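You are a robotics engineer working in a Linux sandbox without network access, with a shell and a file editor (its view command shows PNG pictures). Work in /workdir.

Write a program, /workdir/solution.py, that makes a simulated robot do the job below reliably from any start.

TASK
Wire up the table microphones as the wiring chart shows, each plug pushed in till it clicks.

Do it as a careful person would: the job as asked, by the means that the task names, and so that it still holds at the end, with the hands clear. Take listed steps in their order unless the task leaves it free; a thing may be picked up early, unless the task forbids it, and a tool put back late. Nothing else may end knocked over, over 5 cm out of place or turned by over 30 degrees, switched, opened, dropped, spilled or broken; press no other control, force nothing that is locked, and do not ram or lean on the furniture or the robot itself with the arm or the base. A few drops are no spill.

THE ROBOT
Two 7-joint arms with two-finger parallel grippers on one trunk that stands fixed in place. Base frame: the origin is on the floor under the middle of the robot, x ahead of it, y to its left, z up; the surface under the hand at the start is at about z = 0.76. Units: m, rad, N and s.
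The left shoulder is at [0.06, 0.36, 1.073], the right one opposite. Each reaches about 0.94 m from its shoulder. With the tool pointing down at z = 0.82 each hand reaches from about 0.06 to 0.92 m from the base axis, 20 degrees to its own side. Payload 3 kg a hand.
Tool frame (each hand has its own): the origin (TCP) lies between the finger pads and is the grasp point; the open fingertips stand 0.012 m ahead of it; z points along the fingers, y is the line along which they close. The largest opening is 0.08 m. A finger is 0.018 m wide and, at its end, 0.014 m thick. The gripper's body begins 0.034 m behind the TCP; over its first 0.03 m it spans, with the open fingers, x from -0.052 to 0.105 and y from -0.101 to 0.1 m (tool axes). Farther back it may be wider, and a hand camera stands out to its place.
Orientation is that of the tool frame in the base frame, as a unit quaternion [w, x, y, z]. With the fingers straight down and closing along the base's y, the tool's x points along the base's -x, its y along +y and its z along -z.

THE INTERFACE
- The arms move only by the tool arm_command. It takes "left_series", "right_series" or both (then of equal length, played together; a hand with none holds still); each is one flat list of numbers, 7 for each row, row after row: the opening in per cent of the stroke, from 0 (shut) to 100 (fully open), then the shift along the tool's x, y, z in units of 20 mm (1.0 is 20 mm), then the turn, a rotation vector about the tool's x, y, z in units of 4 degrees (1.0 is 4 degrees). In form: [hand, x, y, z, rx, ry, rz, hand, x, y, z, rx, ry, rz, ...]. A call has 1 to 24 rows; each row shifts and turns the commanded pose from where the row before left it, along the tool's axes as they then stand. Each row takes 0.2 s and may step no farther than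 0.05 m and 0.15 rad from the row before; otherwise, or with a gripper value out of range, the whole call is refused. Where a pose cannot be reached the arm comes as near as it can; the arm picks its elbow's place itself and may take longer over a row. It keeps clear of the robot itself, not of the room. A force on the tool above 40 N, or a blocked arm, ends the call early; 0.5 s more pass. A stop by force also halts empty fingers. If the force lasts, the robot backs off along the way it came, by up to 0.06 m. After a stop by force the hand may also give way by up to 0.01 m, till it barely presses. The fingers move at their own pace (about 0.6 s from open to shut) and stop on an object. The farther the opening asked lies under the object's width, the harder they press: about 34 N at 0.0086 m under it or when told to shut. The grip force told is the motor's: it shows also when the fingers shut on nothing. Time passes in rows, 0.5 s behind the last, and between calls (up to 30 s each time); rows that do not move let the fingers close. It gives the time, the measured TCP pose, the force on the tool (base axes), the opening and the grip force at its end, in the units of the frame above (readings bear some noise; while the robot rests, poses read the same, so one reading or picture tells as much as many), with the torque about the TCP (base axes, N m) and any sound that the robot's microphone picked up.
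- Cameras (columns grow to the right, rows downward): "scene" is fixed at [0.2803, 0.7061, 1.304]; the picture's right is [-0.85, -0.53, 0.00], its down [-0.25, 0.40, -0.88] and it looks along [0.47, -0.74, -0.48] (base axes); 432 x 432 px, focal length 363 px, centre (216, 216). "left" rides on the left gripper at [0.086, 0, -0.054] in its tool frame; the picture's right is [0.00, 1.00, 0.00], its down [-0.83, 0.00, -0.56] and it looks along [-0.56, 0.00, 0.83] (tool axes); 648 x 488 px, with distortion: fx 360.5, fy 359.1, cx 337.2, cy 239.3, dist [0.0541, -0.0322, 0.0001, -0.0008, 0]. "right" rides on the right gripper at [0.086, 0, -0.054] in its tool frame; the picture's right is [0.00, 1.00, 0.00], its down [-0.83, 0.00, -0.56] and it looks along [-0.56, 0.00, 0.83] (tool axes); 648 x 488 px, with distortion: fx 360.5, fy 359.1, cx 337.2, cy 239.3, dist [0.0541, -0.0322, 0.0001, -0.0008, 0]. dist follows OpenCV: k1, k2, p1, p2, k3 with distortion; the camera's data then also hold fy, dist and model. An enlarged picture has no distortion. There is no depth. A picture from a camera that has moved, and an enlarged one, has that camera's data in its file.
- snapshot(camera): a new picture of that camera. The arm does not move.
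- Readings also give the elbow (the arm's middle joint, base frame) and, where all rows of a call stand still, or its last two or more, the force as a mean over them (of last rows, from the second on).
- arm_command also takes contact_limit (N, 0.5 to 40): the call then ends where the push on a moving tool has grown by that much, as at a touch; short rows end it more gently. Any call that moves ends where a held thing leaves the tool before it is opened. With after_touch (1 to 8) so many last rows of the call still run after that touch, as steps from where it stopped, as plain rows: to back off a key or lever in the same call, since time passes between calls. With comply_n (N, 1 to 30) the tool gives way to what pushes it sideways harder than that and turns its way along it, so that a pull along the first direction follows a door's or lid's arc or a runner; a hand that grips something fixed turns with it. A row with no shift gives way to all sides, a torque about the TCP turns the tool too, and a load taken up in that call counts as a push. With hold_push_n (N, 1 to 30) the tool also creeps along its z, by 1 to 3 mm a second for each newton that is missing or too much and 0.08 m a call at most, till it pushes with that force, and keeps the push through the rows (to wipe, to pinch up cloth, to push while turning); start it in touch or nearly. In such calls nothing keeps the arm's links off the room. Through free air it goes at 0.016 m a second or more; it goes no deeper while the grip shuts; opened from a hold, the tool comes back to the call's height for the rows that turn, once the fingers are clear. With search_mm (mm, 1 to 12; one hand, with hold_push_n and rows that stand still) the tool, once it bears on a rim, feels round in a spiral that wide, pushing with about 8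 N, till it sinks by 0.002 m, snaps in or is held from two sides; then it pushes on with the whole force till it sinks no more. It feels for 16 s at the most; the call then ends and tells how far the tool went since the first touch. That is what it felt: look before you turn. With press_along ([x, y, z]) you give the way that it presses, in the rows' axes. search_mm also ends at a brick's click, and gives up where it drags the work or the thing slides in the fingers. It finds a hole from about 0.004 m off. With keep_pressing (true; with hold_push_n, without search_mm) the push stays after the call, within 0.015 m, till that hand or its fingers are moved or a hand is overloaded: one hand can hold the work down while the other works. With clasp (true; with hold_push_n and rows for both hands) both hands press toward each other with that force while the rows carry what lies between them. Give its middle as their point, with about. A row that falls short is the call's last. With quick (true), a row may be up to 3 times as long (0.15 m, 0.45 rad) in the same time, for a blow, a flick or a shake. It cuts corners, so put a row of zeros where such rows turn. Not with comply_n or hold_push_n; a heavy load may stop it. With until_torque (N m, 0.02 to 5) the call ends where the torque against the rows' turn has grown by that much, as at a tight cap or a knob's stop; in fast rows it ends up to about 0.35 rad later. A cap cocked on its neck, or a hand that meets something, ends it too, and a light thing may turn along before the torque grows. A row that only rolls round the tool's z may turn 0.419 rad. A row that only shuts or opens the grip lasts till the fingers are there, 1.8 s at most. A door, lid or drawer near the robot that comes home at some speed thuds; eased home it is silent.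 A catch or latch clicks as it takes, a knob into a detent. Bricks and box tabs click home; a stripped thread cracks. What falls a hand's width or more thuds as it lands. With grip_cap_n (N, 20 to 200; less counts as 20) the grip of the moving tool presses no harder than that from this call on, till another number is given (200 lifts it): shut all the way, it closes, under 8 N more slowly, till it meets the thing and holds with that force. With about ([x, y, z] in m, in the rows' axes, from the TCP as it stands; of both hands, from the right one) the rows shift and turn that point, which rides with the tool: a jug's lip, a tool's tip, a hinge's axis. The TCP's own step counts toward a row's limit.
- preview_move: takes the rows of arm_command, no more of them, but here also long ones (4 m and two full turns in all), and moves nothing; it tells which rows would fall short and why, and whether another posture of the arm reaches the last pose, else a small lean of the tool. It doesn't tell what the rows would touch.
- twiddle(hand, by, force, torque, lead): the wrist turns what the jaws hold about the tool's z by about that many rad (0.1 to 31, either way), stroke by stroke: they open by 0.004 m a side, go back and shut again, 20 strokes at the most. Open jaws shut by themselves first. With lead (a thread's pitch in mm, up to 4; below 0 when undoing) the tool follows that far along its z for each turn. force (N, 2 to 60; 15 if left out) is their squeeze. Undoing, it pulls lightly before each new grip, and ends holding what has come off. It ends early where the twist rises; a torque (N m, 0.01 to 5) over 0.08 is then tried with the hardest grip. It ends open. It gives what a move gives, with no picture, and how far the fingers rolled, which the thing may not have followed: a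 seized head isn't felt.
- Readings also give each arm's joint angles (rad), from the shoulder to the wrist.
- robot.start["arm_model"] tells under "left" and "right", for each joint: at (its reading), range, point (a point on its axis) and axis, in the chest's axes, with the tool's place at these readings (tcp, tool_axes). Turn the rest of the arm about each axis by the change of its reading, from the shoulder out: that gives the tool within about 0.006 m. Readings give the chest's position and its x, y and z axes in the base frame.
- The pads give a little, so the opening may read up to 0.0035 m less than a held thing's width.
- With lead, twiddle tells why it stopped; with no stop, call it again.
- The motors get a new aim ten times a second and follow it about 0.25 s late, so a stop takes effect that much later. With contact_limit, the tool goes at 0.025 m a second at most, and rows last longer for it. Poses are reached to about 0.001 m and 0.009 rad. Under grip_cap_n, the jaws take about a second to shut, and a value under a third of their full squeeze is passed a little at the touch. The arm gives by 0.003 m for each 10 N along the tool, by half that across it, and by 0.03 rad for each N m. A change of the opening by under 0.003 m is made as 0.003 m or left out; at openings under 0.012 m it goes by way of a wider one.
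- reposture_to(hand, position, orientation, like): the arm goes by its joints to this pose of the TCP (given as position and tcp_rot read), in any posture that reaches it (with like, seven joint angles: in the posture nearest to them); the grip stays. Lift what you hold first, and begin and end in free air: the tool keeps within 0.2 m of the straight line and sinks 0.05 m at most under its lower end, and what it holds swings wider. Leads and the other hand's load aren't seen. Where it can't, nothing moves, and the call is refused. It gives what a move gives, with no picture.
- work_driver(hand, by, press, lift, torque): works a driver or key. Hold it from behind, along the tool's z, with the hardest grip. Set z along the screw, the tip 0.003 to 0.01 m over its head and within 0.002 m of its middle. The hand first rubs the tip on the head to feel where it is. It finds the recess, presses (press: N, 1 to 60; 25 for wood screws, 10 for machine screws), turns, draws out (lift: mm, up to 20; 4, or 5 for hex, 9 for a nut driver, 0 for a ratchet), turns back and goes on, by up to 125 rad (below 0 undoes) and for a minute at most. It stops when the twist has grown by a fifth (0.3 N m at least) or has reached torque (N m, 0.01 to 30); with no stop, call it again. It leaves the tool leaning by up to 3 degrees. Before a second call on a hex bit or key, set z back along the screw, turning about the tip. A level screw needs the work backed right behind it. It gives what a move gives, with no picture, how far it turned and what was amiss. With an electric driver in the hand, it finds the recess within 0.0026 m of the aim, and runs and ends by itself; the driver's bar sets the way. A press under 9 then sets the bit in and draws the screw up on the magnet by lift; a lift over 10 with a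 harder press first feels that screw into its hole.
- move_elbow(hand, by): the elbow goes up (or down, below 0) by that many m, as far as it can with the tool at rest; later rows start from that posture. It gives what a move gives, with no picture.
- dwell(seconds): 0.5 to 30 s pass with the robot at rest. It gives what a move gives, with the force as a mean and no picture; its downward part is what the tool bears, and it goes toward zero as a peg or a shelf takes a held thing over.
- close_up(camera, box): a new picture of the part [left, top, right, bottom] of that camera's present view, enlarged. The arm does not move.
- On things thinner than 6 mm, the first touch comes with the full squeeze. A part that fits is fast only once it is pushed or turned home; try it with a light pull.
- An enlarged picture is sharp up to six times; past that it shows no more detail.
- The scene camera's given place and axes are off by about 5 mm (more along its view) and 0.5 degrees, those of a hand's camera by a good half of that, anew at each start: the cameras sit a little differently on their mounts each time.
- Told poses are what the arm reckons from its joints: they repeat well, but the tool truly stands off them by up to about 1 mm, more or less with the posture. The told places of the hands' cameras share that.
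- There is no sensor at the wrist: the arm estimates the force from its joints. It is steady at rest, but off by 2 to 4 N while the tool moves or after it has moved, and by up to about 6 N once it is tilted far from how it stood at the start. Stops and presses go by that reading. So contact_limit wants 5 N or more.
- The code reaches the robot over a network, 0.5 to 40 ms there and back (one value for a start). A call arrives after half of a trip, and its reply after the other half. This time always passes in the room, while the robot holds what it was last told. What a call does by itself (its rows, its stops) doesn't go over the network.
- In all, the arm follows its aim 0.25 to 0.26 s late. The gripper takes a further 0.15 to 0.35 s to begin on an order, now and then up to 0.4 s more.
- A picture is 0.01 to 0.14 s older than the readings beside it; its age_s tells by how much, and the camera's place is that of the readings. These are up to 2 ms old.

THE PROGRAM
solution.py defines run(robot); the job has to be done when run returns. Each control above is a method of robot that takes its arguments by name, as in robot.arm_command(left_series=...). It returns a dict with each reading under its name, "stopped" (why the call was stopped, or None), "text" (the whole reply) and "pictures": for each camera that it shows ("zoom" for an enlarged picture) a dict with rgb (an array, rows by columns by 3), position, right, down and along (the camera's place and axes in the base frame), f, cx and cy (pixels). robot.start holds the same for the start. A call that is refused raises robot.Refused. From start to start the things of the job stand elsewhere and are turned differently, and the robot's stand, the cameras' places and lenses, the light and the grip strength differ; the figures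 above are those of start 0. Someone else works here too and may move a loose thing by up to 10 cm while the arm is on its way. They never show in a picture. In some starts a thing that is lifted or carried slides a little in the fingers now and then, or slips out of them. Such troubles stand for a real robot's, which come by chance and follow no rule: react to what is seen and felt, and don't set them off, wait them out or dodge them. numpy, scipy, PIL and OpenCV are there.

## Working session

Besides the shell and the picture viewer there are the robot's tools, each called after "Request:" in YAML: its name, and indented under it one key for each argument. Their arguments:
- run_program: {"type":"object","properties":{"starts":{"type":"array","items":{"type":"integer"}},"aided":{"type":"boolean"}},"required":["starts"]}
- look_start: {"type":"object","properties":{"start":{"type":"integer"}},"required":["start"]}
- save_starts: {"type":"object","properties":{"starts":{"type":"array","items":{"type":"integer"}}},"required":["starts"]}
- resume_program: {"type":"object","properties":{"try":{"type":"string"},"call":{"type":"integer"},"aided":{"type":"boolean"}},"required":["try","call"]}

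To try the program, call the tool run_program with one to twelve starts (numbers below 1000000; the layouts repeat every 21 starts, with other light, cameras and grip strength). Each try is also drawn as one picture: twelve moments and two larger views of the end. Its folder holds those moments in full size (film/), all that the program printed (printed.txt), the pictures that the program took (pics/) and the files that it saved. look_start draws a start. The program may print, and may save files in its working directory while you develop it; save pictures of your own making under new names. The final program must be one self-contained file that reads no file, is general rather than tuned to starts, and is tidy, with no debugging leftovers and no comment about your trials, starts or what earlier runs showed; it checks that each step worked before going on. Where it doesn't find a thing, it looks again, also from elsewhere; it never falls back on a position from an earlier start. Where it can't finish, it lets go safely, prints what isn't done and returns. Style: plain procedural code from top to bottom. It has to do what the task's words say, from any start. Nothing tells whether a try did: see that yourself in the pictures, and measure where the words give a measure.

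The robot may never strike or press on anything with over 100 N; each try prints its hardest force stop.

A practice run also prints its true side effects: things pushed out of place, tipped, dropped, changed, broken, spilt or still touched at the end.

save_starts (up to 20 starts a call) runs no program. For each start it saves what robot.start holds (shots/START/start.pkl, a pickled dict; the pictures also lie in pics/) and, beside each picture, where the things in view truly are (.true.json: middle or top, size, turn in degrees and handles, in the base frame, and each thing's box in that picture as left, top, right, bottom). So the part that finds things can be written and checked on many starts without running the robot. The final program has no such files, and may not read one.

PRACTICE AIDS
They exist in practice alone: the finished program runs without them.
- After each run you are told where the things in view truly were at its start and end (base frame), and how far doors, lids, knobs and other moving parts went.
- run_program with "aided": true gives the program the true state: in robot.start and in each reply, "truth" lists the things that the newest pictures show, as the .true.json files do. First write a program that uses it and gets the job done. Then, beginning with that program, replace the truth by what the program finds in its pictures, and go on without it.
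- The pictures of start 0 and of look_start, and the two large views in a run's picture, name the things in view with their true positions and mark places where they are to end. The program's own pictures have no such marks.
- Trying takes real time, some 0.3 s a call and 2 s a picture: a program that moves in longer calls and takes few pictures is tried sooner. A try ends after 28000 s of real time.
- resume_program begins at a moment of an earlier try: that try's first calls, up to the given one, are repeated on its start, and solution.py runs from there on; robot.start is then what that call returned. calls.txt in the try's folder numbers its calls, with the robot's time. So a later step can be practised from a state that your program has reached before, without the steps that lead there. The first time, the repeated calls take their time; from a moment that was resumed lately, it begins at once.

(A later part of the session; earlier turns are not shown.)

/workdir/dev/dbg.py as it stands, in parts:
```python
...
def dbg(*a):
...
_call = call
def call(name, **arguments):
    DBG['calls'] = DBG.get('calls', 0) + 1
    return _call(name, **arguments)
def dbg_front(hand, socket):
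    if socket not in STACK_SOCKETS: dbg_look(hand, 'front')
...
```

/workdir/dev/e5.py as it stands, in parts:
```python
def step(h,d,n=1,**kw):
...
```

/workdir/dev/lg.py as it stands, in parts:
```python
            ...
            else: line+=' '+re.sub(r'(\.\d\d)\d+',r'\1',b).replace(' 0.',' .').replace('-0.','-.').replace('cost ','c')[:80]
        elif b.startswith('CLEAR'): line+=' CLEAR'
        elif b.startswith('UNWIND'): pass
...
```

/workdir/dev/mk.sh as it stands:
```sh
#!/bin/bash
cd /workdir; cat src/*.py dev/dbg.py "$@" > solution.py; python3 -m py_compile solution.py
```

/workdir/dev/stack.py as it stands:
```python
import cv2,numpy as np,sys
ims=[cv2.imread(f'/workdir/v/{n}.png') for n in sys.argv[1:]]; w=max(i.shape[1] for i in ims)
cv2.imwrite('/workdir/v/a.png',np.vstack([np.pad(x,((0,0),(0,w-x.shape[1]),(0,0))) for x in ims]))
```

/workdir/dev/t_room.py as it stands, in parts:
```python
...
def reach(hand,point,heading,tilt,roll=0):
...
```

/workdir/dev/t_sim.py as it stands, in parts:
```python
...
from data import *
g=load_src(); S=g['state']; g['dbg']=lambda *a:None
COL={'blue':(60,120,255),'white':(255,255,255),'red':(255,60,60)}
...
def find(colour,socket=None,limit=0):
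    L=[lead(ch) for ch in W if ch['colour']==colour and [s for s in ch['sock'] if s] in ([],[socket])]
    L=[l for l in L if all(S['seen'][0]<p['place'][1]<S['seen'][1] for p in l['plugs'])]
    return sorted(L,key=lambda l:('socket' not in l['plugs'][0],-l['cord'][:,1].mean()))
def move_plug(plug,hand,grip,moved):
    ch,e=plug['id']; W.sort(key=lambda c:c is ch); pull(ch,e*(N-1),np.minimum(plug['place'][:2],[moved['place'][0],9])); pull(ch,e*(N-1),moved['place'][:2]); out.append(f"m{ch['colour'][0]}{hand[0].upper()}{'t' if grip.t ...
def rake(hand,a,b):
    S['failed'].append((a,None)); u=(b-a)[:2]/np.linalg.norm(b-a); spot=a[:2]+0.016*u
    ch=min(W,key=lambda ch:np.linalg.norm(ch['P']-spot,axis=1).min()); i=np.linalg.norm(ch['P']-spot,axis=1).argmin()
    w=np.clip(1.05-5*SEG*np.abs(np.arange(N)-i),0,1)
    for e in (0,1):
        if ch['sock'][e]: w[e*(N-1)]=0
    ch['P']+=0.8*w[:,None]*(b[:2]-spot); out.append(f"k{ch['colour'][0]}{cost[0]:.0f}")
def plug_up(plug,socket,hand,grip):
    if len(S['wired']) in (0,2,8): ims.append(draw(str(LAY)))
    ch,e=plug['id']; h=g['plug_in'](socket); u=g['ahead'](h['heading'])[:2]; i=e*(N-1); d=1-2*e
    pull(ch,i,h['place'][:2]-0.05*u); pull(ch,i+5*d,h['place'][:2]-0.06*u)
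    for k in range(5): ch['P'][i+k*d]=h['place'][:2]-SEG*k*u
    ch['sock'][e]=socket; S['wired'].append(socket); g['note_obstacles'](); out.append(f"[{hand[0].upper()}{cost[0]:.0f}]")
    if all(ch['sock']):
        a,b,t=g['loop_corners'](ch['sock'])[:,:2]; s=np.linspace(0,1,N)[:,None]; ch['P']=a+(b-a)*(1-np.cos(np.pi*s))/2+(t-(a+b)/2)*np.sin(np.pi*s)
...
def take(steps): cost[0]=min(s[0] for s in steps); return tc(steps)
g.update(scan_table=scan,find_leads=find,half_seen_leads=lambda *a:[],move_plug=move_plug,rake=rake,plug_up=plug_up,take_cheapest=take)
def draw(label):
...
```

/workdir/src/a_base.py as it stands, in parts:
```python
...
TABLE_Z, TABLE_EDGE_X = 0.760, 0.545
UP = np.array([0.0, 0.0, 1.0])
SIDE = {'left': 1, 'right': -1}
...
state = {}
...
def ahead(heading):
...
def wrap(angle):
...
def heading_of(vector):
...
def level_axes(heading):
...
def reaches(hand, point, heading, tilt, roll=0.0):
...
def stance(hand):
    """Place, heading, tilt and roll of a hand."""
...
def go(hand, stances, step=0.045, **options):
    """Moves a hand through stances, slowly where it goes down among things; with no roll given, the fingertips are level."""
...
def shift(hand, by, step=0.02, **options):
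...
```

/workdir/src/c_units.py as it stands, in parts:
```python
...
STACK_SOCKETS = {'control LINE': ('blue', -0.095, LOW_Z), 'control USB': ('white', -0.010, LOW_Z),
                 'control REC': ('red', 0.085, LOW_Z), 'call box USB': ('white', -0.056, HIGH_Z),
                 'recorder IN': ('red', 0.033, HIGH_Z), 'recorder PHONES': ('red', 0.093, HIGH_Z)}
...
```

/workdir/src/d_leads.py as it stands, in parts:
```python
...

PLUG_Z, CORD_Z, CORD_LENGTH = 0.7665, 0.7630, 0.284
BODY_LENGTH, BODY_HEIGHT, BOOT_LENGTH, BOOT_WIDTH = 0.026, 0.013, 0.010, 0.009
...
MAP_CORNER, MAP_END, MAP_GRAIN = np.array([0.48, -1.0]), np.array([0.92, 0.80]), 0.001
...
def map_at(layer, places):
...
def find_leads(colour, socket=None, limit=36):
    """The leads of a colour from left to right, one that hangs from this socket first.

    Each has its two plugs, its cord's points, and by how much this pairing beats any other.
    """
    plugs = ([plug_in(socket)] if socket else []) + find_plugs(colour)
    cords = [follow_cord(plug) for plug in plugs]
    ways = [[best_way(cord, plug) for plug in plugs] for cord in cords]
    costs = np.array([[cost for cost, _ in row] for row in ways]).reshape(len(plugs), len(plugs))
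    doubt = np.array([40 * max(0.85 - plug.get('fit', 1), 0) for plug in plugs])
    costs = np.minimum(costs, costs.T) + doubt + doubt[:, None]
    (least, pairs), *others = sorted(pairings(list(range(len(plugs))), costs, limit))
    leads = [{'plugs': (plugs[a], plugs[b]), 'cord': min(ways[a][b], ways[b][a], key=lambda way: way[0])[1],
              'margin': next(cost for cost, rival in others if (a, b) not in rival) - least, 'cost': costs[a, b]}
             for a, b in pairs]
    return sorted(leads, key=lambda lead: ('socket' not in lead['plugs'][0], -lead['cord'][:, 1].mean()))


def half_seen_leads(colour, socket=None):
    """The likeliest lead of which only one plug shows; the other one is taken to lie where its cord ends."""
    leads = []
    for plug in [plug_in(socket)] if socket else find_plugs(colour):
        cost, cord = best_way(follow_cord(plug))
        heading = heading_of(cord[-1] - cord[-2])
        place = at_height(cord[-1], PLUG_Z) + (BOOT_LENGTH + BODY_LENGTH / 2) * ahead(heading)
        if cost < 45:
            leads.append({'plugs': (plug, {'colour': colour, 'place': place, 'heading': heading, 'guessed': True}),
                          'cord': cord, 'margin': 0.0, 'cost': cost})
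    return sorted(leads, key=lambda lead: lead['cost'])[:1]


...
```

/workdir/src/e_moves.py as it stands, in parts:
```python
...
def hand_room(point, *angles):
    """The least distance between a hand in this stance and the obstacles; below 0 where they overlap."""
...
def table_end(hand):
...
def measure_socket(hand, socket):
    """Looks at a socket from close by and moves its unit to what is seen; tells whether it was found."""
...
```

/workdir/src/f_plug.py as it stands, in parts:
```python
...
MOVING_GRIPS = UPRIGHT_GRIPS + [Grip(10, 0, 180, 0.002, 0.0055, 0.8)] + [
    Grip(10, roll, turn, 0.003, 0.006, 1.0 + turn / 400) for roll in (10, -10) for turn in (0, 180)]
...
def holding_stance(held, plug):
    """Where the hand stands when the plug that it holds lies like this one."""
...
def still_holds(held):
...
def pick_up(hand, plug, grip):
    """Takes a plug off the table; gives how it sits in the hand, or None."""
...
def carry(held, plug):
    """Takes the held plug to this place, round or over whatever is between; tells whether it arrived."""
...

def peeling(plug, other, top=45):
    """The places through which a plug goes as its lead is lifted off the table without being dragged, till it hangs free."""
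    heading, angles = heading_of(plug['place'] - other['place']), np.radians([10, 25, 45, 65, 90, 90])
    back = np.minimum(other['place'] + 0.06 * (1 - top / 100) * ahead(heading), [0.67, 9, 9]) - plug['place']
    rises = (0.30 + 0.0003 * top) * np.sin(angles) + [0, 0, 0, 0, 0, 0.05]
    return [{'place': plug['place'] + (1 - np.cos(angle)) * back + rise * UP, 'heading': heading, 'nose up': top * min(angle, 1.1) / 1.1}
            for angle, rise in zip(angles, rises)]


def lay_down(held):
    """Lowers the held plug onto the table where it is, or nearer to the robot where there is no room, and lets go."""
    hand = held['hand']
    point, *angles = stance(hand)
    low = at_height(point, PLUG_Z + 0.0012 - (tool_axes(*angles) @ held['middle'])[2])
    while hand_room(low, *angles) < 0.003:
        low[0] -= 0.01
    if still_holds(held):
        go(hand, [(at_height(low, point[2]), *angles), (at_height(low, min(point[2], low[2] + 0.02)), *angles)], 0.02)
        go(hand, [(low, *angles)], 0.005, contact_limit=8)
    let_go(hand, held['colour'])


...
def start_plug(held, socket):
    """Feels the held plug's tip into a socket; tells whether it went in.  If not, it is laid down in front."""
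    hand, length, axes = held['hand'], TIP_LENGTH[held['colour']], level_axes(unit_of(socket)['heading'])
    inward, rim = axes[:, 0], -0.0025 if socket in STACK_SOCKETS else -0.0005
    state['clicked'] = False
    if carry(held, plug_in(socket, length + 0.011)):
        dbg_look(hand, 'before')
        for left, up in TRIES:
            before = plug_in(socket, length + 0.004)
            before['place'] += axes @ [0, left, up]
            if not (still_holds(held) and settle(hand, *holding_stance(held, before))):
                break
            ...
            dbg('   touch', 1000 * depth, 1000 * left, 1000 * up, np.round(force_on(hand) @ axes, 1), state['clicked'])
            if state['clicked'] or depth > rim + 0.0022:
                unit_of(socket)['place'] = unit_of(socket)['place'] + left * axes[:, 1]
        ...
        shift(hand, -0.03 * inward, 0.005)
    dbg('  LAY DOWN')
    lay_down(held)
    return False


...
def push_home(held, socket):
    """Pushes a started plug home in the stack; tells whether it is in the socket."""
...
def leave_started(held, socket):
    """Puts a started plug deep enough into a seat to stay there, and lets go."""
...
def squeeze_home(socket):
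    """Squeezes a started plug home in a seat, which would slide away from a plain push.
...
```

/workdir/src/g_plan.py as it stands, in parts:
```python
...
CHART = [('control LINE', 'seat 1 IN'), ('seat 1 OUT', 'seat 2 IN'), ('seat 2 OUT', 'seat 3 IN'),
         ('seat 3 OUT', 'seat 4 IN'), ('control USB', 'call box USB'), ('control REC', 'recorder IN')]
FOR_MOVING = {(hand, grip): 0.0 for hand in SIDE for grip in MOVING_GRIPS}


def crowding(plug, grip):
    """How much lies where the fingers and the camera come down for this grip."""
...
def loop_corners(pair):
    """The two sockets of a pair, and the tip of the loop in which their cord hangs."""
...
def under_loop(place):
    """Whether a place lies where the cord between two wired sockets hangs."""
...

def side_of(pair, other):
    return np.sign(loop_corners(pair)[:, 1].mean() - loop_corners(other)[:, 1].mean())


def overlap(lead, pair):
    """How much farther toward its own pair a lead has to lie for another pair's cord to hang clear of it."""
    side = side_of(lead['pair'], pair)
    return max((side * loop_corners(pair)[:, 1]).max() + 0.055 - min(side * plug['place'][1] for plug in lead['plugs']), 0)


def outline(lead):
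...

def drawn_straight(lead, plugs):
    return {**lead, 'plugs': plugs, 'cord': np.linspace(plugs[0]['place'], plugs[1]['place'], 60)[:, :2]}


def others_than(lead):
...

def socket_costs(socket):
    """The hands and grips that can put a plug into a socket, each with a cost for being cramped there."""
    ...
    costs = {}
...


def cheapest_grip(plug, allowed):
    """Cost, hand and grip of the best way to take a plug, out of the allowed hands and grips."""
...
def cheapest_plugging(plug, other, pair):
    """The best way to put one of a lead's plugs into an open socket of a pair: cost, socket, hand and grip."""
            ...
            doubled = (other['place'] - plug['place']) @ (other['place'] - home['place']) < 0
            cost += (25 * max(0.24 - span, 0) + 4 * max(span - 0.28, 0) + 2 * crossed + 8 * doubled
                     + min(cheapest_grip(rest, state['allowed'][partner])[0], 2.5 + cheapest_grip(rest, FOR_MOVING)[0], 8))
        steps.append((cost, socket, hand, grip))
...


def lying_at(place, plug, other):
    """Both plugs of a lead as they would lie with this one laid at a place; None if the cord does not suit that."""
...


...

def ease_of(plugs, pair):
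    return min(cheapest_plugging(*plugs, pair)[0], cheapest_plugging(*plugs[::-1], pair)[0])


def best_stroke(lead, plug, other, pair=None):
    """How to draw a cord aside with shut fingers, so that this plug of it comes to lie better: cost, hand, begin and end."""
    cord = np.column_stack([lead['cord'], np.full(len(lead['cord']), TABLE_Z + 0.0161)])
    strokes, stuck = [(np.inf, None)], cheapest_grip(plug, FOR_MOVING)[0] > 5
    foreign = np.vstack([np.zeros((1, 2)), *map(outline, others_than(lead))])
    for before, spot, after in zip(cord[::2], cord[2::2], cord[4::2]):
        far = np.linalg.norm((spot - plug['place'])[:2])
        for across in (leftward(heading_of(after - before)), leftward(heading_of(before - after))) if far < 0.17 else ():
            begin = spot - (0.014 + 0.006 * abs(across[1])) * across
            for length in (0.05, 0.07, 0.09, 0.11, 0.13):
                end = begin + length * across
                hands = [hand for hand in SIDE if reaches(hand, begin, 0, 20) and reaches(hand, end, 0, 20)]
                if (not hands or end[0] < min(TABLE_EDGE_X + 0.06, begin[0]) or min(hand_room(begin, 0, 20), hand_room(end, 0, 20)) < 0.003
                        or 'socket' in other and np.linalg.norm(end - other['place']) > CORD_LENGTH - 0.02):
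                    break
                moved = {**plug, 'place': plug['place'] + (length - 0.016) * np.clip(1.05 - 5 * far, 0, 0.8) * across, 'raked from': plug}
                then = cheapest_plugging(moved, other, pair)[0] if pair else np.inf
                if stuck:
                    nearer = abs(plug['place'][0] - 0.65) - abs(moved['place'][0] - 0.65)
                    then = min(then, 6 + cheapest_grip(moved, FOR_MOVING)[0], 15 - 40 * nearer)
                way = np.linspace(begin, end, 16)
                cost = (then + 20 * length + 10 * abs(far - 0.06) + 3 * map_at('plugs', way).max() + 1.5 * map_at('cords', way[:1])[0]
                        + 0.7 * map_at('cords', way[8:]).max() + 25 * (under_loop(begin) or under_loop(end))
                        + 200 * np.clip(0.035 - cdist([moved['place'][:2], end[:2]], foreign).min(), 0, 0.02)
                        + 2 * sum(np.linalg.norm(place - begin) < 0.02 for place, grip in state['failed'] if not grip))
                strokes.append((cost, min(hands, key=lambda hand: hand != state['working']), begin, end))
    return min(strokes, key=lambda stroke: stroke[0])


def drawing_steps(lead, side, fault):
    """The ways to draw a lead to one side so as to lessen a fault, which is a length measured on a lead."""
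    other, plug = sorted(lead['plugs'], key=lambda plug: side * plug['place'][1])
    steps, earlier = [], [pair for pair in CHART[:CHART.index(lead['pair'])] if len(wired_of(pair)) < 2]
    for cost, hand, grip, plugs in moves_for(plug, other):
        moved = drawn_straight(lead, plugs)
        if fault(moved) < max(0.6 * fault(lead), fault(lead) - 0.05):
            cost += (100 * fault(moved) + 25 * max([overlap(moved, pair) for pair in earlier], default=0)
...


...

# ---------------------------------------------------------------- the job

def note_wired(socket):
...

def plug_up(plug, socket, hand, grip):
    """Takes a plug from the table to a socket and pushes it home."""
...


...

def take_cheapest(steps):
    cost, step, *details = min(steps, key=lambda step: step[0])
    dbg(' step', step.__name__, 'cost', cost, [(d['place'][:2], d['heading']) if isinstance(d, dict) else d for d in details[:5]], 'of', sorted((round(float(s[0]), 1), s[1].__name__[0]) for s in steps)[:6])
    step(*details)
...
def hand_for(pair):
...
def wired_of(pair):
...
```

Request:
run_program:
  starts: [74,115]
  aided: true

```text
start 74: the program ran to its end; ended at 269 s after 207 calls; force stops 0; side effects: none; picture: runs/049_start74/film.png
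truly, at the start (base frame, m): red audio lead middle [0.593, 0.236, 0.763]; red audio plug middle [0.59, 0.401, 0.766], turned 1.0 degrees; red audio plug middle [0.596, 0.071, 0.766], turned -179.0 degrees; white usb lead middle [0.639, 0.237, 0.763]; white usb plug middle [0.638, 0.399, 0.766], turned 0.0 degrees; white usb plug middle [0.64, 0.074, 0.766], turned -180.0 degrees; blue network lead middle [0.696, 0.143, 0.763]; blue network plug middle [0.687, 0.307, 0.766], turned 3.0 degrees; blue network plug middle [0.704, -0.021, 0.766], turned -177.0 degrees; blue network lead middle [0.603, -0.208, 0.763]; blue network plug middle [0.608, -0.043, 0.766], turned -1.0 degrees; blue network plug middle [0.599, -0.372, 0.766], turned 179.0 degrees; blue network lead middle [0.65, -0.177, 0.763]; blue network plug middle [0.659, -0.012, 0.766], turned -3.0 degrees; blue network plug middle [0.64, -0.341, 0.766], turned 177.0 degrees; blue network lead middle [0.725, -0.303, 0.763]
truly, at the end (base frame, m): red audio lead middle [0.599, 0.237, 0.763]; red audio plug middle [0.597, 0.402, 0.766], turned 1.0 degrees; red audio plug middle [0.594, 0.072, 0.767], turned 177.0 degrees; white usb lead middle [0.638, 0.241, 0.763]; white usb plug middle [0.645, 0.403, 0.766], turned -5.0 degrees; white usb plug middle [0.641, 0.078, 0.766], turned -179.0 degrees; blue network lead middle [0.696, 0.143, 0.763]; blue network plug middle [0.687, 0.307, 0.766], turned 3.0 degrees; blue network plug middle [0.704, -0.021, 0.766], turned -177.0 degrees; blue network lead middle [0.602, -0.216, 0.763]; blue network plug middle [0.605, -0.052, 0.766], turned -5.0 degrees; blue network plug middle [0.605, -0.38, 0.766], turned -180.0 degrees; blue network lead middle [0.658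, 0.008, 0.784]; blue network plug middle [0.661, 0.04, 0.766], turned -4.0 degrees; blue network plug middle [0.64, -0.143, 0.766], turned 172.0 degrees; blue network lead middle [0.725, -0.303, 0.763]

start 115: the program ran to its end; ended at 260 s after 185 calls; force stops 0; side effects: none; picture: runs/049_start115/film.png
truly, at the start (base frame, m): red audio lead middle [0.703, 0.222, 0.763]; red audio plug middle [0.668, 0.383, 0.766], turned 12.0 degrees; red audio plug middle [0.737, 0.061, 0.766], turned -168.0 degrees; white usb lead middle [0.63, 0.201, 0.763]; white usb plug middle [0.631, 0.363, 0.766], turned -1.0 degrees; white usb plug middle [0.628, 0.038, 0.766], turned 179.0 degrees; blue network lead middle [0.729, 0.028, 0.763]; blue network plug middle [0.694, 0.189, 0.766], turned 12.0 degrees; blue network plug middle [0.764, -0.133, 0.766], turned -168.0 degrees; blue network lead middle [0.651, -0.243, 0.763]; blue network plug middle [0.681, -0.081, 0.766], turned -11.0 degrees; blue network plug middle [0.621, -0.405, 0.766], turned 169.0 degrees; blue network lead middle [0.692, -0.245, 0.763]; blue network plug middle [0.722, -0.084, 0.766], turned -11.0 degrees; blue network plug middle [0.662, -0.407, 0.766], turned 169.0 degrees; blue network lead middle [0.728, -0.377, 0.763]
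truly, at the end (base frame, m): red audio lead middle [0.675, 0.222, 0.763]; red audio plug middle [0.662, 0.387, 0.766], turned 1.0 degrees; white usb lead middle [0.625, 0.201, 0.763]; white usb plug middle [0.625, 0.363, 0.766], turned 1.0 degrees; blue network lead middle [0.68, -0.217, 0.763]; blue network plug middle [0.681, -0.38, 0.767], turned 178.0 degrees; blue network lead middle [0.675, -0.249, 0.767]; blue network plug middle [0.638, -0.089, 0.766], turned 21.0 degrees; blue network plug middle [0.679, -0.411, 0.777], turned 178.0 degrees; blue network lead middle [0.728, -0.377, 0.763]; blue network plug middle [0.705, -0.54, 0.766], turned 172.0 degrees; seat three microphone middle [0.9, -0.337, 0.921], turned -95.0 degrees; seat four microphone middle [0.921, -0.503, 0.921], turned -99.0 degrees; seat two microphone middle [0.933, -0.17, 0.921], turned -87.0 degrees; seat one microphone middle [0.912, -0.015, 0.921], turned -90.0 degrees
```

```bash
cd /workdir && for s in 74 115; do echo == $s; grep -E "HOIST|top|down|press|stopped|landed|no lead|UNWIND" runs/049_start$s/log.txt | cut -c1-200; done
```

```text
== 74
[22|8|c18] HOIST left red -1 0 2.2 [20, 0, 0, 0.005, 0.0055, 0.0] [0.598, 0.073, 0.766] -88.5
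[38|9|c26]     top [-2.0, 0.742, -0.6] [-0.131, 0.084, 0.325] [-1.9, 0.316, 1.9, 2.0, 0.051, 1.2, -1.5]
[49|9|c34]     down [0.595, 0.076, 0.766] [[[596, 72, 767], -90, 88]] [[[595, 401, 766], 94, 90]] [-0.447, 0.548, 0.887, 2.1, -0.192, 0.532, -1.1]
[54|10|c40]     press 0 [-0.8, 1.4, 0.5] [[[596, 72, 767], -88, 89]]
[55|10|c42]     press -0.1 [-1.0, 1.5, 2.8] [[[596, 72, 767], -89, 89]]
[56|10|c44]     press -0.2 [-1.8, 1.7, 5.6] [[[596, 72, 767], -89, 89]]
[56|10|c46]     press -0.9 [-2.9, 2.5, 9.2] [[[596, 72, 767], -89, 90]]
[57|10|c48]     press -0.9 [-2.2, 3.2, 12.3] [[[597, 72, 766], -89, 90]]
[58|10|c50]     press -0.9 [-3.4, 3.8, 16.7] [[[597, 72, 766], -89, 90]]
[59|10|c52]     press -1.0 [-4.2, 3.9, 18.9] [[[597, 72, 766], -89, 90]]
[60|10|c54]     press up [[[596, 72, 789], -89, 90]]
[72|14|c65] HOIST left red 1 30 0.982 [20, 0, 0, 0.005, 0.0055, 0.0] [0.597, 0.402, 0.766] 90.0
[90|15|c76]     top [-0.6, -0.684, 0.116] [-0.073, 0.0094, 0.034] [1.4, 0.606, -0.932, 1.4, -0.307, 1.7, 2.0]
[100|15|c84]     down [0.597, 0.399, 0.766] [[[597, 402, 766], 91, 90]] [[[594, 72, 767], 267, 90]] [0.826, 0.349, -0.819, 2.3, -0.164, 0.653, 1.7]
[108|19|c92] HOIST left white -1 45 1.5 [20, 0, 0, 0.005, 0.0055, 0.0] [0.643, 0.074, 0.766] -90.0
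[126|20|c103]     top [-1.5, -0.15, -0.266] [0.078, -0.203, 0.192] [-0.632, 0.248, 0.305, 1.8, 0.976, 1.6, -2.1]
[139|20|c111]     down [0.641, 0.077, 0.766] [[[641, 78, 766], -89, 90]] [[[645, 403, 766], 85, 90]] [0.208, 0.469, 0.204, 1.9, 0.407, 0.641, -1.5]
[147|24|c119] HOIST left white 1 45 inf None [0.647, 0.405, 0.766] 83.0
[158|28|c128] HOIST right blue 1 60 0.742 [20, 0, 0, 0.005, 0.0055, 0.0] [0.608, -0.047, 0.766] 90.0
[177|29|c139]     top [0.611, -0.345, -0.481] [0.309, 0.168, -0.173] [-0.555, 0.19, 0.166, 2.0, 1.2, 1.8, -2.2]
[188|29|c147]     down [0.604, -0.05, 0.766] [[[604, -50, 766], 91, 90]] [] [0.384, 0.403, 0.089, 2.0, 0.489, 0.604, -1.5]
[196|33|c155] HOIST right blue -1 60 1.1 [10, 0, 180, 0.002, 0.0055, 0.8] [0.606, -0.379, 0.766] -93.0
[214|34|c164]     top [-0.923, -0.211, 0.655] [-0.0238, 0.12, -0.226] [0.972, 0.579, -0.372, 1.2, -0.518, 1.9, -1.0]
[225|34|c172]     down [0.605, -0.376, 0.766] [[[605, -380, 766], -90, 90]] [[[605, -52, 766], 85, 90]] [0.15, 0.258, -0.22, 2.2, 0.36, 0.717, -1.9]
[233|38|c180] HOIST right blue 1 30 inf None [0.661, -0.0165, 0.766] 87.0
[241|42|c188] HOIST right blue -1 45 0.338 [20, 0, 0, 0.005, 0.0055, 0.0] [0.64, -0.34, 0.766] -91.5
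[260|43|c199]     top [-3.1, -30.7, -45.9] [-0.153, -0.0162, 0.14] [0.955, 1.3, -1.0, 0.447, -0.106, 2.2, 1.8]
[266|43|c203]    stopped right stopped in row 1 (right hand): the force on the tool changed by as much as was asked; the commanded pose now lies on the row's line, as far along as t [[0.652, -0.127, 0
[269|43|c207]     down [0.651, -0.339, 0.766] [] [] [1.3, 1.2, -1.1, 1.4, 0.213, 1.4, 1.9]
== 115
[19|7|c16] HOIST left red -1 0 inf None [0.738, 0.063, 0.766] -78.5
[24|10|c22] HOIST left red 1 30 0.651 [20, 0, 0, 0.005, 0.0055, 0.0] [0.668, 0.382, 0.766] 100.0
[39|11|c30]     top [-3.7, 2.0, -35.9] [-0.222, 0.234, 0.0181] [0.796, 1.1, -0.75, 0.41, -0.106, 2.2, 2.0]
[51|11|c38]     down [0.702, 0.384, 0.766] [] [[[690, 58, 766], -86, 90]] [0.7, 0.506, -0.693, 2.0, -0.037, 0.756, 1.7]
[58|14|c44] HOIST left white -1 45 0.438 [20, 0, 0, 0.005, 0.0055, 0.0] [0.628, 0.038, 0.766] -91.5
[74|15|c52]     top [-1.3, 0.217, -0.337] [-0.071, 0.06, 0.062] [-0.771, 0.141, 0.497, 1.9, 1.0, 1.5, -2.1]
[85|15|c60]     down [0.623, 0.039, 0.766] [[[624, 38, 766], -89, 90]] [[[625, 363, 766], 91, 90]] [0.213, 0.468, 0.269, 2.0, 0.342, 0.599, -1.4]
[92|18|c66] HOIST left white 1 45 3.4 [10, 0, 180, 0.002, 0.0055, 0.8] [0.537, -0.085, 0.766] 57.0
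[111|24|c79] HOIST right blue 1 60 1.0 [20, 0, 0, 0.005, 0.0055, 0.0] [0.681, -0.083, 0.766] 81.5
[130|25|c90]     top [-0.62, -3.0, -2.4] [0.044, 0.248, 0.038] [-0.632, 0.192, 0.208, 2.0, 1.3, 1.6, -2.2]
[142|25|c98]     down [0.651, -0.082, 0.766] [[[652, -80, 766], 89, 90]] [[[682, -406, 767], -81, 87], [[662, -407, 766], 260, 90]] [0.332, 0.48, 0.058, 1.9, 0.475, 0.677, -1.6]
[152|30|c108] HOIST right blue -1 60 8.1 [10, -10, 180, 0.003, 0.006, 1.4] [0.683, -0.406, 0.766] -78.5
[163|31|c112]    stopped right stopped in row 4 (right hand): the force on the tool changed by as much as was asked; the commanded pose now lies on the row's line, as far along as t [[0.68, -0.408, 0.
[163|31|c112]   landed 11.4
[170|32|c119]    stopped right stopped in row 5 (right hand): the force on the tool changed by as much as was asked; the commanded pose now lies on the row's line, as far along as t [[0.68, -0.407, 0.
[170|32|c119]   landed 10.9
[187|33|c131]     top [0.208, -0.943, 0.964] [0.0046, 0.277, -0.0061] [0.935, 0.616, -0.435, 1.2, -0.543, 1.8, -1.2]
[199|33|c139]     down [0.668, -0.404, 0.766] [[[669, -408, 767], -87, 88], [[635, -407, 766], 250, 90]] [[[680, -81, 766], 79, 90]] [0.028, 0.424, -0.148, 2.0, 0.318, 0.798, -1.9]
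[208|38|c149] HOIST right blue 1 30 inf None [0.722, -0.091, 0.766] 80.0
[220|43|c159] HOIST right blue -1 45 6.7 [20, 0, 0, 0.005, 0.0055, 0.0] [0.635, -0.408, 0.766] -108.5
[230|44|c163]    stopped right stopped in row 5 (right hand): the force on the tool changed by as much as was asked; the commanded pose now lies on the row's line, as far along as t [[0.638, -0.399, 0
[230|44|c163]   landed 7.2
[248|45|c177]     top [-3.7, -28.5, -47.9] [0.204, 0.133, -0.255] [0.857, 1.3, -1.1, 0.473, -0.058, 2.2, 1.8]
[257|45|c181]    stopped right stopped in row 4 (right hand): the force on the tool changed by as much as was asked; the commanded pose now lies on the row's line, as far along as t [[0.68, -0.404, 0.
[260|45|c185]     down [0.678, -0.41, 0.766] [[[681, -380, 767], 268, 90], [[679, -411, 777], 268, 89]] [] [0.789, 0.634, -0.852, 2.0, 0.168, 0.761, 1.5]
```

```bash
cd /workdir; python - <<'E'
p='src/f_plug.py'; s=open(p).read()
a=s.index('def peeling'); b=s.index('def lay_down')
s=s[:a]+'''def peeling(plug, other, hand=None):
    """The way of a plug as its lead is peeled off the table till it hangs free; with a hand given, within its easy reach.

    The plug's nose goes up, so that the cord takes no set where it leaves the boot.
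    """
    heading, angles = heading_of(plug['place'] - other['place']), np.radians([0, 10, 25, 45, 65, 90, 90])
    top = other['place'] + 0.042 * ahead(heading)
    if hand:
        top[:2] = min(top[0], 0.63), max(top[1] * SIDE[hand], 0.08) * SIDE[hand]
    rises = 0.31 * np.sin(angles) + [0, 0, 0, 0, 0, 0, 0.05]
    return [{'place': plug['place'] + (1 - np.cos(angle)) * (top - plug['place']) + rise * UP, 'heading': heading,
             'nose up': 30 * min(angle, 1)} for angle, rise in zip(angles, rises)]


'''+s[b:]
s=s.replace('''    """Feels the held plug's tip into a socket; tells whether it went in.  If not, it is laid down in front."""''','''    """Feels the held plug's tip into a socket; tells whether it went in."""''')
s=s.replace('''            if state['clicked'] or depth > rim + 0.0022:''','''            if state['clicked'] or depth > rim + 0.0022 or depth > 0.0011 and socket in STACK_SOCKETS:''')
s=s.replace('''    dbg('  LAY DOWN')
    lay_down(held)
    return False
''','''    dbg('  LAY DOWN')
    return False
''')
open(p,'w').write(s)

p='src/d_leads.py'; s=open(p).read()
s=s.replace("PLUG_Z, CORD_Z, CORD_LENGTH = 0.7665, 0.7630, 0.284","PLUG_Z, CORD_LENGTH, LEAD_SPAN = 0.7665, 0.284, 0.322")
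s=s.replace('''        if cost < 45:
''','''        if cost < 45 and place[0] > TABLE_EDGE_X:
''')
open(p,'w').write(s)

p='src/g_plan.py'; s=open(p).read()
# helpers
a=s.index('def drawn_straight'); b=s.index('def socket_costs')
s=s[:a]+'''def apart_from_others(pair, points):
    """How near these points come to the leads that are meant for other pairs."""
    others = [outline(lead) for lead in state['leads'] if lead['pair'] != pair]
    return cdist(np.array(points)[:, :2], np.vstack([np.zeros((1, 2)), *others])).min()


def covered_by(lead, other):
    """Whether another lead crosses this one and is not seen to lie beneath it."""
    colour, points = lead['plugs'][0]['colour'], outline(lead)
    crossing = points[cdist(points, outline(other)).min(1) < 0.004]
    return other is not lead and len(crossing) > 0 and (colour == other['plugs'][0]['colour'] or map_at(colour, crossing).min() < 0.6)


def map_without(lead):
    """The map of the table as it would be with this lead lifted off."""
    table = {**state['table'], **{layer: state['table'][layer].copy() for layer in ('cords', 'plugs')}}
    for index, cell in enumerate(np.int32((outline(lead) - MAP_CORNER)[:, ::-1] / MAP_GRAIN)):
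        for layer in ('cords', 'plugs'):
            cv2.circle(table[layer], cell.tolist(), 6 if index < len(lead['cord']) else 11, 0, -1)
    return table


def clutter(plug):
    """The cost of what lies where a plug would be laid."""
    patch = np.stack(np.meshgrid(np.linspace(-0.034, 0.034, 15), np.linspace(-0.024, 0.024, 15), 0), -1)
    under = plug['place'] + patch @ level_axes(plug['heading']).T
    return (2 * map_at('cords', under[4:-4]).max() + 15 * map_at('plugs', under).max() + 10 * map_at('unseen', under).mean()
            + 10 * under_loop(plug['place']))


'''+s[b:]
s=s.replace('''            cost += (25 * max(0.24 - span, 0) + 4 * max(span - 0.28, 0) + 2 * crossed + 8 * doubled
''','''            swept = np.vstack([np.linspace(rest['place'], end, 30) for end in (other['place'], bend)])
            hooks = np.clip(2.5 - apart_from_others(pair, swept) / 0.01, 0, 1)
            cost += (25 * max(0.24 - span, 0) + 4 * max(span - 0.28, 0) + 2 * crossed + 20 * doubled + 7 * hooks
''')
a=s.index('def lying_at'); b=s.index('def best_stroke')
s=s[:a]+'''def ease_of(plugs, pair):
    return min(cheapest_plugging(*plugs, pair)[0], cheapest_plugging(*plugs[::-1], pair)[0])


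def can_carry(hand, grip, way):
    """Whether a hand with this grip on a plug has the reach and the room to take it along this way."""
    held = {'hand': hand, 'tilt': grip.tilt, 'turn': grip.turn, 'middle': np.array([0, 0, 0.012])}
    stances = [holding_stance(held, plug) for plug in way]
    return all(reaches(hand, *there) for there in stances) and all(hand_room(*there) > 0.008 for there in stances[:2])


def best_spot(plug, other, pair):
    """The best way to lay the loose plug of a half wired lead where it is easier to take: cost, hand, grip and plug as laid."""
    grips = sorted((cheapest_grip(plug, {(hand, grip): 0.0 for grip in MOVING_GRIPS}) for hand in SIDE), key=lambda option: option[0])
    bend, spots = other['place'] - 0.07 * ahead(other['heading']), [(np.inf, None)]
    for x, y in product(LANES[::2], bend[1] + np.arange(-0.225, 0.23, 0.025)):
        away = np.array([x - bend[0], y - bend[1], 0])
        moved = {**plug, 'place': np.array([x, y, PLUG_Z]), 'heading': heading_of(away)}
        way = np.linalg.norm(moved['place'] - plug['place'])
        if 0.13 < np.linalg.norm(away) < 0.235 and way > 0.03:
            spots += [(cost + 3 * way + clutter(moved) + ease_of((moved, other), pair), hand, grip, moved)
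                      for cost, hand, grip in grips if grip and can_carry(hand, grip, [moved])]
    return min(spots, key=lambda spot: spot[0])


def lifts_for(lead):
    """The ways to lift a loose lead off the table, best first: cost, hand, grip and the plugs, the taken one first."""
    lifts, covered = [], 4 * sum(covered_by(lead, other) for other in state['leads'])
    for plugs, (hand, grip) in product((lead['plugs'], lead['plugs'][::-1]), FOR_MOVING):
        cost = cheapest_grip(plugs[0], {(hand, grip): covered})[0]
        if cost < np.inf and can_carry(hand, grip, peeling(*plugs, hand)[2:]):
            lifts.append((cost, hand, grip, plugs))
    return sorted(lifts, key=lambda lift: lift[0])


def lanes_for(lead):
    """The places where a lead could lie straight along the table: the cost of what lies there, and its plugs."""
    lanes = []
    for x, y in product(LANES, np.linspace(table_end('right'), table_end('left') - LEAD_SPAN, 34)):
        plugs = [{'colour': lead['plugs'][0]['colour'], 'place': np.array([x, end, PLUG_Z]), 'heading': heading}
                 for end, heading in ((y, -90), (y + LEAD_SPAN, 90))]
        band = np.stack(np.meshgrid(x + np.linspace(-0.024, 0.024, 17), np.linspace(y, y + LEAD_SPAN, 80)), -1)
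        cords = map_at('cords', band)
        lanes.append((sum(map(clutter, plugs)) + 6 * cords[:, 5:-5].max() + 3 * cords.max() + 10 * map_at('unseen', band).max()
                      + 10 * any(map(under_loop, band[::8, 8])), plugs))
    return lanes


def best_lane(lead, fault, care):
    """The best way to lift a loose lead and lay it down elsewhere: cost, hand, grip, and its plugs before and after.

    Fault gives a further cost for where its plugs would lie; care is how much the ease of plugging them in counts.
    """
    lifts, best = lifts_for(lead), (np.inf, None)
    whole, state['table'] = state['table'], map_without(lead)
    for cost, laid in sorted(((cost + fault(laid), laid) for cost, laid in lanes_for(lead)), key=lambda lane: lane[0]):
        if not lifts or cost + lifts[0][0] >= best[0]:
            break
        cost += care * min(ease_of(laid, lead['pair']), 15)
        for (lift, hand, grip, plugs), moved in product(lifts, (laid, laid[::-1])):
            total = cost + lift + 0.5 * (np.sign(moved[0]['heading']) != np.sign(wrap(plugs[0]['heading'])))
            if total < best[0] and can_carry(hand, grip, peeling(*moved)):
                best = total, hand, grip, plugs, moved
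    state['table'] = whole
    return best


'''+s[b:]
s=s.replace('''    foreign = np.vstack([np.zeros((1, 2)), *map(outline, others_than(lead))])
''','')
s=s.replace("np.clip(0.035 - cdist([moved['place'][:2], end[:2]], foreign).min(), 0, 0.02)","np.clip(0.035 - apart_from_others(lead['pair'], [moved['place'], end]), 0, 0.02)")
a=s.index('def drawing_steps'); b=s.index('# ---------------------------------------------------------------- the job')
s=s[:a]+'''def setting_aside(lead):
    """The ways to lay a loose lead in a free lane, out of the way of the pairs that come before its own."""
    index = CHART.index(lead['pair'])
    earlier = [pair for pair in CHART[:index] if len(wired_of(pair)) < 2]
    # The lead that is needed last goes nearest to the robot, so that no other is drawn across it.
    lane = LANES[0] + 0.05 * sum(hand_for(pair) == hand_for(lead['pair']) for pair in CHART[index + 1:])

    def fault(plugs):
        return 25 * abs(plugs[0]['place'][0] - lane) + sum(
            (150 if pair == earlier[0] else 20) * overlap(plugs, lead['pair'], pair) for pair in earlier)

    cost, *how = best_lane(lead, fault, 0.5)
    steps = [(cost, move_lead, *how)]
    if min(cheapest_grip(plug, FOR_MOVING)[0] for plug in lead['plugs']) > 5:
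        for plugs in (lead['plugs'], lead['plugs'][::-1]):
            cost, *stroke = best_stroke(lead, *plugs)
            steps.append((cost + 5, rake, *stroke))
    return steps


def clearing_steps(pair):
    """The ways to take a later lead away from where a pair's cord will hang, or else to part it from the pair's own lead."""
    spares = [lead for lead in state['leads'] if lead['pair'] != pair]
    steps = [step for lead in spares if overlap(lead['plugs'], lead['pair'], pair) > 0.015 for step in setting_aside(lead) if step[0] < 32]
    for own, lead in product(state['leads'], spares) if not steps else ():
        if own['pair'] == pair and covered_by(own, lead):
            steps += [step for step in setting_aside(lead) + ([] if wired_of(pair) else setting_aside(own)) if step[0] < 20]
    return steps


def wiring_steps(lead, pair):
    """The ways to plug in one of a lead's plugs and, where none is easy, to move or rake it to a better place first."""
    steps, ends, extra = [], (lead['plugs'], lead['plugs'][::-1]), 3 + state['moves']
    for plug, other in ends:
        cost, *how = cheapest_plugging(plug, other, pair)
        steps.append((cost + 6 * ('socket' in other and lead['margin'] < 3), plug_up, plug, other, *how))
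    if extra + 1 < min(step[0] for step in steps):
        if wired_of(pair):
            cost, *how = best_spot(*ends[1], pair)
            steps.append((extra + cost, move_plug, ends[1][0], *how))
        else:
            cost, *how = best_lane(lead, lambda plugs: 0, 1)
            steps.append((extra + cost, move_lead, *how))
        for plug, other in ends[bool(wired_of(pair)):]:
            cost, *stroke = best_stroke(lead, plug, other, pair)
            steps.append((extra + cost + 3 * (not wired_of(pair)), rake, *stroke))
    return [step for step in steps if step[0] < np.inf]


'''+s[b:]
s=s.replace('''def side_of(pair, other):
    return np.sign(loop_corners(pair)[:, 1].mean() - loop_corners(other)[:, 1].mean())


def overlap(lead, pair):
    """How much farther toward its own pair a lead has to lie for another pair's cord to hang clear of it."""
    side = side_of(lead['pair'], pair)
    return max((side * loop_corners(pair)[:, 1]).max() + 0.055 - min(side * plug['place'][1] for plug in lead['plugs']), 0)
''','''def overlap(plugs, own, pair):
    """How much farther toward their own pair of sockets these plugs have to lie for another pair's cord to hang clear of them."""
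    loop = loop_corners(pair)[:, 1]
    side = np.sign(loop_corners(own)[:, 1].mean() - loop.mean())
    return max((side * loop).max() + 0.055 - min(side * plug['place'][1] for plug in plugs), 0)
''')
s=s.replace('''FOR_MOVING = {(hand, grip): 0.0 for hand in SIDE for grip in MOVING_GRIPS}
''','''FOR_MOVING = {(hand, grip): 0.0 for hand in SIDE for grip in MOVING_GRIPS}
# How far ahead of the robot a lead may be laid.
LANES = np.arange(0.60, 0.73, 0.0125)
''')
a=s.index('def plug_up'); b=s.index('def take_cheapest')
s=s[:a]+'''def put_down(held, plug):
    if still_holds(held):
        carry(held, {**plug, 'place': plug['place'] + 0.02 * UP})
    lay_down(held)


def plug_up(plug, other, socket, hand, grip):
    """Takes a plug from the table to a socket and pushes it home."""
    state['clicked'] = False
    if not measure_socket(hand, socket):
        dbg('  socket not seen')
        if socket not in STACK_SOCKETS and squeeze_home(socket):
            note_wired(socket)
        return
    held = pick_up(hand, plug, grip)
    if not held:
        return
    if not start_plug(held, socket):
        put_down(held, plug) if 'socket' in other else lay_down(held)
    elif socket in STACK_SOCKETS:
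        if push_home(held, socket):
            note_wired(socket)
    else:
        leave_started(held, socket)
        if state['clicked'] or squeeze_home(socket):
            note_wired(socket)


def move_plug(plug, hand, grip, moved):
    """Lays the loose plug of a half wired lead somewhere else, drawing it away from the units first."""
    held = pick_up(hand, plug, grip)
    if held:
        if moved['place'][0] < plug['place'][0] - 0.03:
            shift(hand, (moved['place'] - plug['place']) * [1, 0, 0])
        put_down(held, moved)


def move_lead(hand, grip, plugs, moved):
    """Lifts a loose lead whole and lays it down elsewhere; if it were dragged, its plug would catch on other leads."""
    held = pick_up(hand, plugs[0], grip)
    if held:
        point, *angles = stance(hand)
        way = peeling(*plugs, hand)[2:] + peeling(*moved)[:0:-1]
        go(hand, [(point + 0.04 * UP, *angles)] + [holding_stance(held, plug) for plug in way], 0.025)
        dbg('  laid', 1000 * (stance(hand)[0] - holding_stance(held, way[-1])[0]))
        lay_down(held)


'''+s[b:]
s=s.replace('''    dbg(' step', step.__name__, 'cost', cost, [(d['place'][:2], d['heading']) if isinstance(d, dict) else d for d in details[:5]], 'of', sorted((round(float(s[0]), 1), s[1].__name__[0]) for s in steps)[:6])''','''    dbg_step(cost, step, details, steps)''')
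open(p,'w').write(s)

p='src/d_leads.py'; s=open(p).read()
s=s.replace('''    """The leads of a colour from left to right, one that hangs from this socket first.
''','''    """The leads of a colour from the far left to the near right, one that hangs from this socket first.
''').replace("-lead['cord'][:, 1].mean()))","-lead['cord'].sum(1).mean()))")
open(p,'w').write(s)

p='dev/dbg.py'; s=open(p).read()
s+='''
def dbg_step(cost, step, d, steps):
    P = lambda p: f"{p['place'][0]:.2f},{p['place'][1]:.2f},{wrap(p['heading']):.0f}"
    G = lambda h, g: f"{h[0].upper()}{g.tilt}{'r' if g.roll else ''}{'t' if g.turn else ''}{'b' if g.back == 0.015 else ''}"
    n = step.__name__
    if n == 'plug_up': t = f"{d[2].replace('seat ', 'S').replace('control ', '')} {G(d[3], d[4])} c{cost:.0f} @{P(d[0])}"
    elif n == 'move_plug': t = f"move c{cost:.0f} {P(d[0])} {G(d[1], d[2])} > {P(d[3])}"
    elif n == 'move_lead': t = f"hoist {d[2][0]['colour']} c{cost:.0f} {P(d[2][0])} {G(d[0], d[1])} > {P(d[3][0])}"
    else: t = f"rake c{cost:.0f} {d[0][0].upper()} {d[1][0]:.2f},{d[1][1]:.2f} > {d[2][0]:.2f},{d[2][1]:.2f}"
    dbg(' STEP', t, 'of', sorted((round(float(s[0]), 1), s[1].__name__[-4:]) for s in steps)[:6])
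'''
s=s.replace('''    return _call(name, **arguments)
''','''    reply = _call(name, **arguments)
    for line in reply['text'].split('\\n'):
        if line.startswith('heard') and 'snap' not in line: dbg('  ', line[:60])
    return reply
''')
open(p,'w').write(s)
p='dev/lg.py'; s=open(p).read()
s=s.replace("        elif b.startswith('CLEAR')","        elif b.startswith('STEP'): line+=re.sub(r' of .*','',b[4:]).replace('0.','.')\n        elif b.startswith('laid'): line+=' |'+b if max(map(abs,N))>5 else ''\n        elif b.startswith('CLEAR')")
open(p,'w').write(s)

p='dev/t_sim.py'; s=open(p).read()
s=s.replace("-l['cord'][:,1].mean()))","-l['cord'].sum(1).mean()))").replace("def plug_up(plug,socket,hand,grip):","def plug_up(plug,other,socket,hand,grip):")
s=s.replace("def rake(hand,a,b):","""def move_lead(hand,grip,plugs,moved):
    ch,e=plugs[0]['id']; W.sort(key=lambda c:c is ch); P=np.linspace(moved[0]['place'][:2],moved[1]['place'][:2],N); ch['P']=P[::-1].copy() if e else P
    out.append(f"h{ch['colour'][0]}{hand[0].upper()}{'t' if grip.turn else ''}{'r' if grip.roll else ''}{cost[0]:.0f}")
def rake(hand,a,b):""").replace("move_plug=move_plug,","move_plug=move_plug,move_lead=move_lead,").replace("g['dbg']=lambda *a:None","g['dbg']=g['dbg_step']=lambda *a:None")
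open(p,'w').write(s)
E
grep -n "CORD_Z\|others_than\|tangle\|drawn_straight\|side_of" src/*.py; nproc; (for l in 1,2,3,4,5 6,7,8,9,10 11,12,13,14,15 16,17,18,19; do python dev/t_sim.py $l v/s_${l%%,*}.png > /tmp/sim_${l%%,*}.txt 2>&1 & done; wait); cat /tmp/sim_1.txt /tmp/sim_6.txt /tmp/sim_11.txt /tmp/sim_16.txt
```

```text
2
1 12 hrL5 hwLtr8 hbLr10 [L6] kb5 [L2] | hbR4 hbRr4 [R0] [R0] | [R0] [R0] | [R1] [R0] | [L3] [L0] | [L3] [L0] | 16
2 12 hrL5 hwL5 hbLr13 [L9] kb11 hwL6 [L1] | hbR4 hbRt1 hbRtr5 [R0] [R0] | [R1] [R0] | [R1] [R0] | hwL6 [L3] [L0] | [L3] [L0] | 16
3 12 hrL5 hwLr7 [L4] [L1] | hbR3 [R0] [R0] | hbR2 [R0] [R0] | [R1] [R0] | [L3] [L0] | [L4] [L0] | 13
4 12 hrL2 hwLt2 hbLr6 [L2] [L1] | hbR4 hbRr4 [R0] [R0] | hbR1 [R1] [R0] | [R0] [R0] | [L3] [L0] | [L3] [L0] | 15
5 12 hrL5 hwLt6 kb16 [L9] kb10 [L3] | hbRr4 [R0] [R0] | hbR4 hbR3 [R0] [R0] | [R1] [R0] | [L3] [L0] | [L3] [L0] | 20
6 12 hwL9 hrL11 hbLt7 [L3] [L1] | hbRr5 [R1] hbR6 [R0] | hbRr5 [R0] [R0] | [R1] [R0] | hwL6 [L3] [L0] | hrL6 [L3] [L0] | 21
7 12 hwL5 hrL5 hbRr12 [R4] [R9] | hbRr4 [R0] [R0] | hbR4 [R0] [R0] | [R1] [R0] | [L3] [L0] | [L3] [L0] | 10
8 12 hrL5 hwL6 kb14 [L8] kb7 [L2] | hbR3 [R0] [R0] | hbRt8 hbRt4 [R0] [R0] | [R1] [R0] | [L3] [L0] | [L3] [L0] | 18
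9 12 hwLt3 hrLt6 [L1] [L0] | hbRr8 kb12 hbR5 [R0] [R0] | hbR1 [R1] [R0] | [R1] [R0] | [L4] [L0] | [L3] [L0] | 16
10 12 hwL6 hrLt4 hbRr11 [R4] [L1] | hbR4 hbRt4 [R0] [R0] | hbR4 hbRr4 [R0] [R0] | [R1] [R0] | hwL4 [L1] [L0] | [L3] [L0] | 17
11 12 hrL2 hwL5 hbLr8 [L1] [L7] | hbR4 [R2] [R0] | hbRt4 [R0] [R0] | [R1] [R0] | [L4] [L0] | [L3] [L0] | 15
12 12 hrL5 hwL5 hbLtr6 [L1] [L0] | hbRr9 hbRr4 [R0] [R0] | hbR1 [R1] [R0] | [R0] [R0] | [L3] [L0] | [L3] [L0] | 16
13 12 hwL9 hrL5 kb15 hbL8 [L4] [L3] | hbR0 kb14 [R5] [R3] | hbR0 [R0] [R0] | [R1] [R0] | [L3] [L0] | [L3] [L0] | 10
14 12 hrL2 hwLt3 hbLtr6 [L1] [L1] | [R3] hbR13 [R0] | hbR1 hbRt4 [R0] [R0] | [R1] [R0] | [L3] [L0] | [L4] [L0] | 12
15 12 hrLr6 hwLt7 hbL4 [L1] [L0] | hbR7 [R1] [R0] | [R1] [R0] | [R1] [R0] | [L3] [L0] | [L3] [L0] | 8
16 12 hrL3 hwLtr5 hbLr6 [L2] [L1] | hbRt6 hbRt9 [R4] mbRr6 hbR5 [R0] | [R2] hbR4 [R0] | [R1] [R0] | [L3] [L0] | [L3] [L0] | 17
17 12 hrL7 hwL7 kb14 hbLr7 [L2] [L1] | hbR3 [R0] [R0] | hbR1 hbRr4 [R0] [R0] | [R1] [R0] | hrL6 hwL4 [L1] [L0] | hrL6 [L3] [L0] | 26
18 12 hwL5 hrL5 hbL5 [L2] [L1] | hbR4 hbRtr5 [R0] [R0] | hbRr4 [R0] [R0] | [R1] [R0] | [L3] [L0] | [L3] [L0] | 17
19 12 hrL5 hwL5 kb14 hbL6 [L2] [L2] | hbR4 hbR3 [R0] [R0] | hbRtr5 [R0] [R0] | [R1] [R0] | [L4] [L0] | [L4] [L0] | 24
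```

```bash
cd /workdir && cp v/s_1.png v/b.png && cp v/s_6.png v/a.png && python dev/stack.py b a
```

```text
(no output)
```

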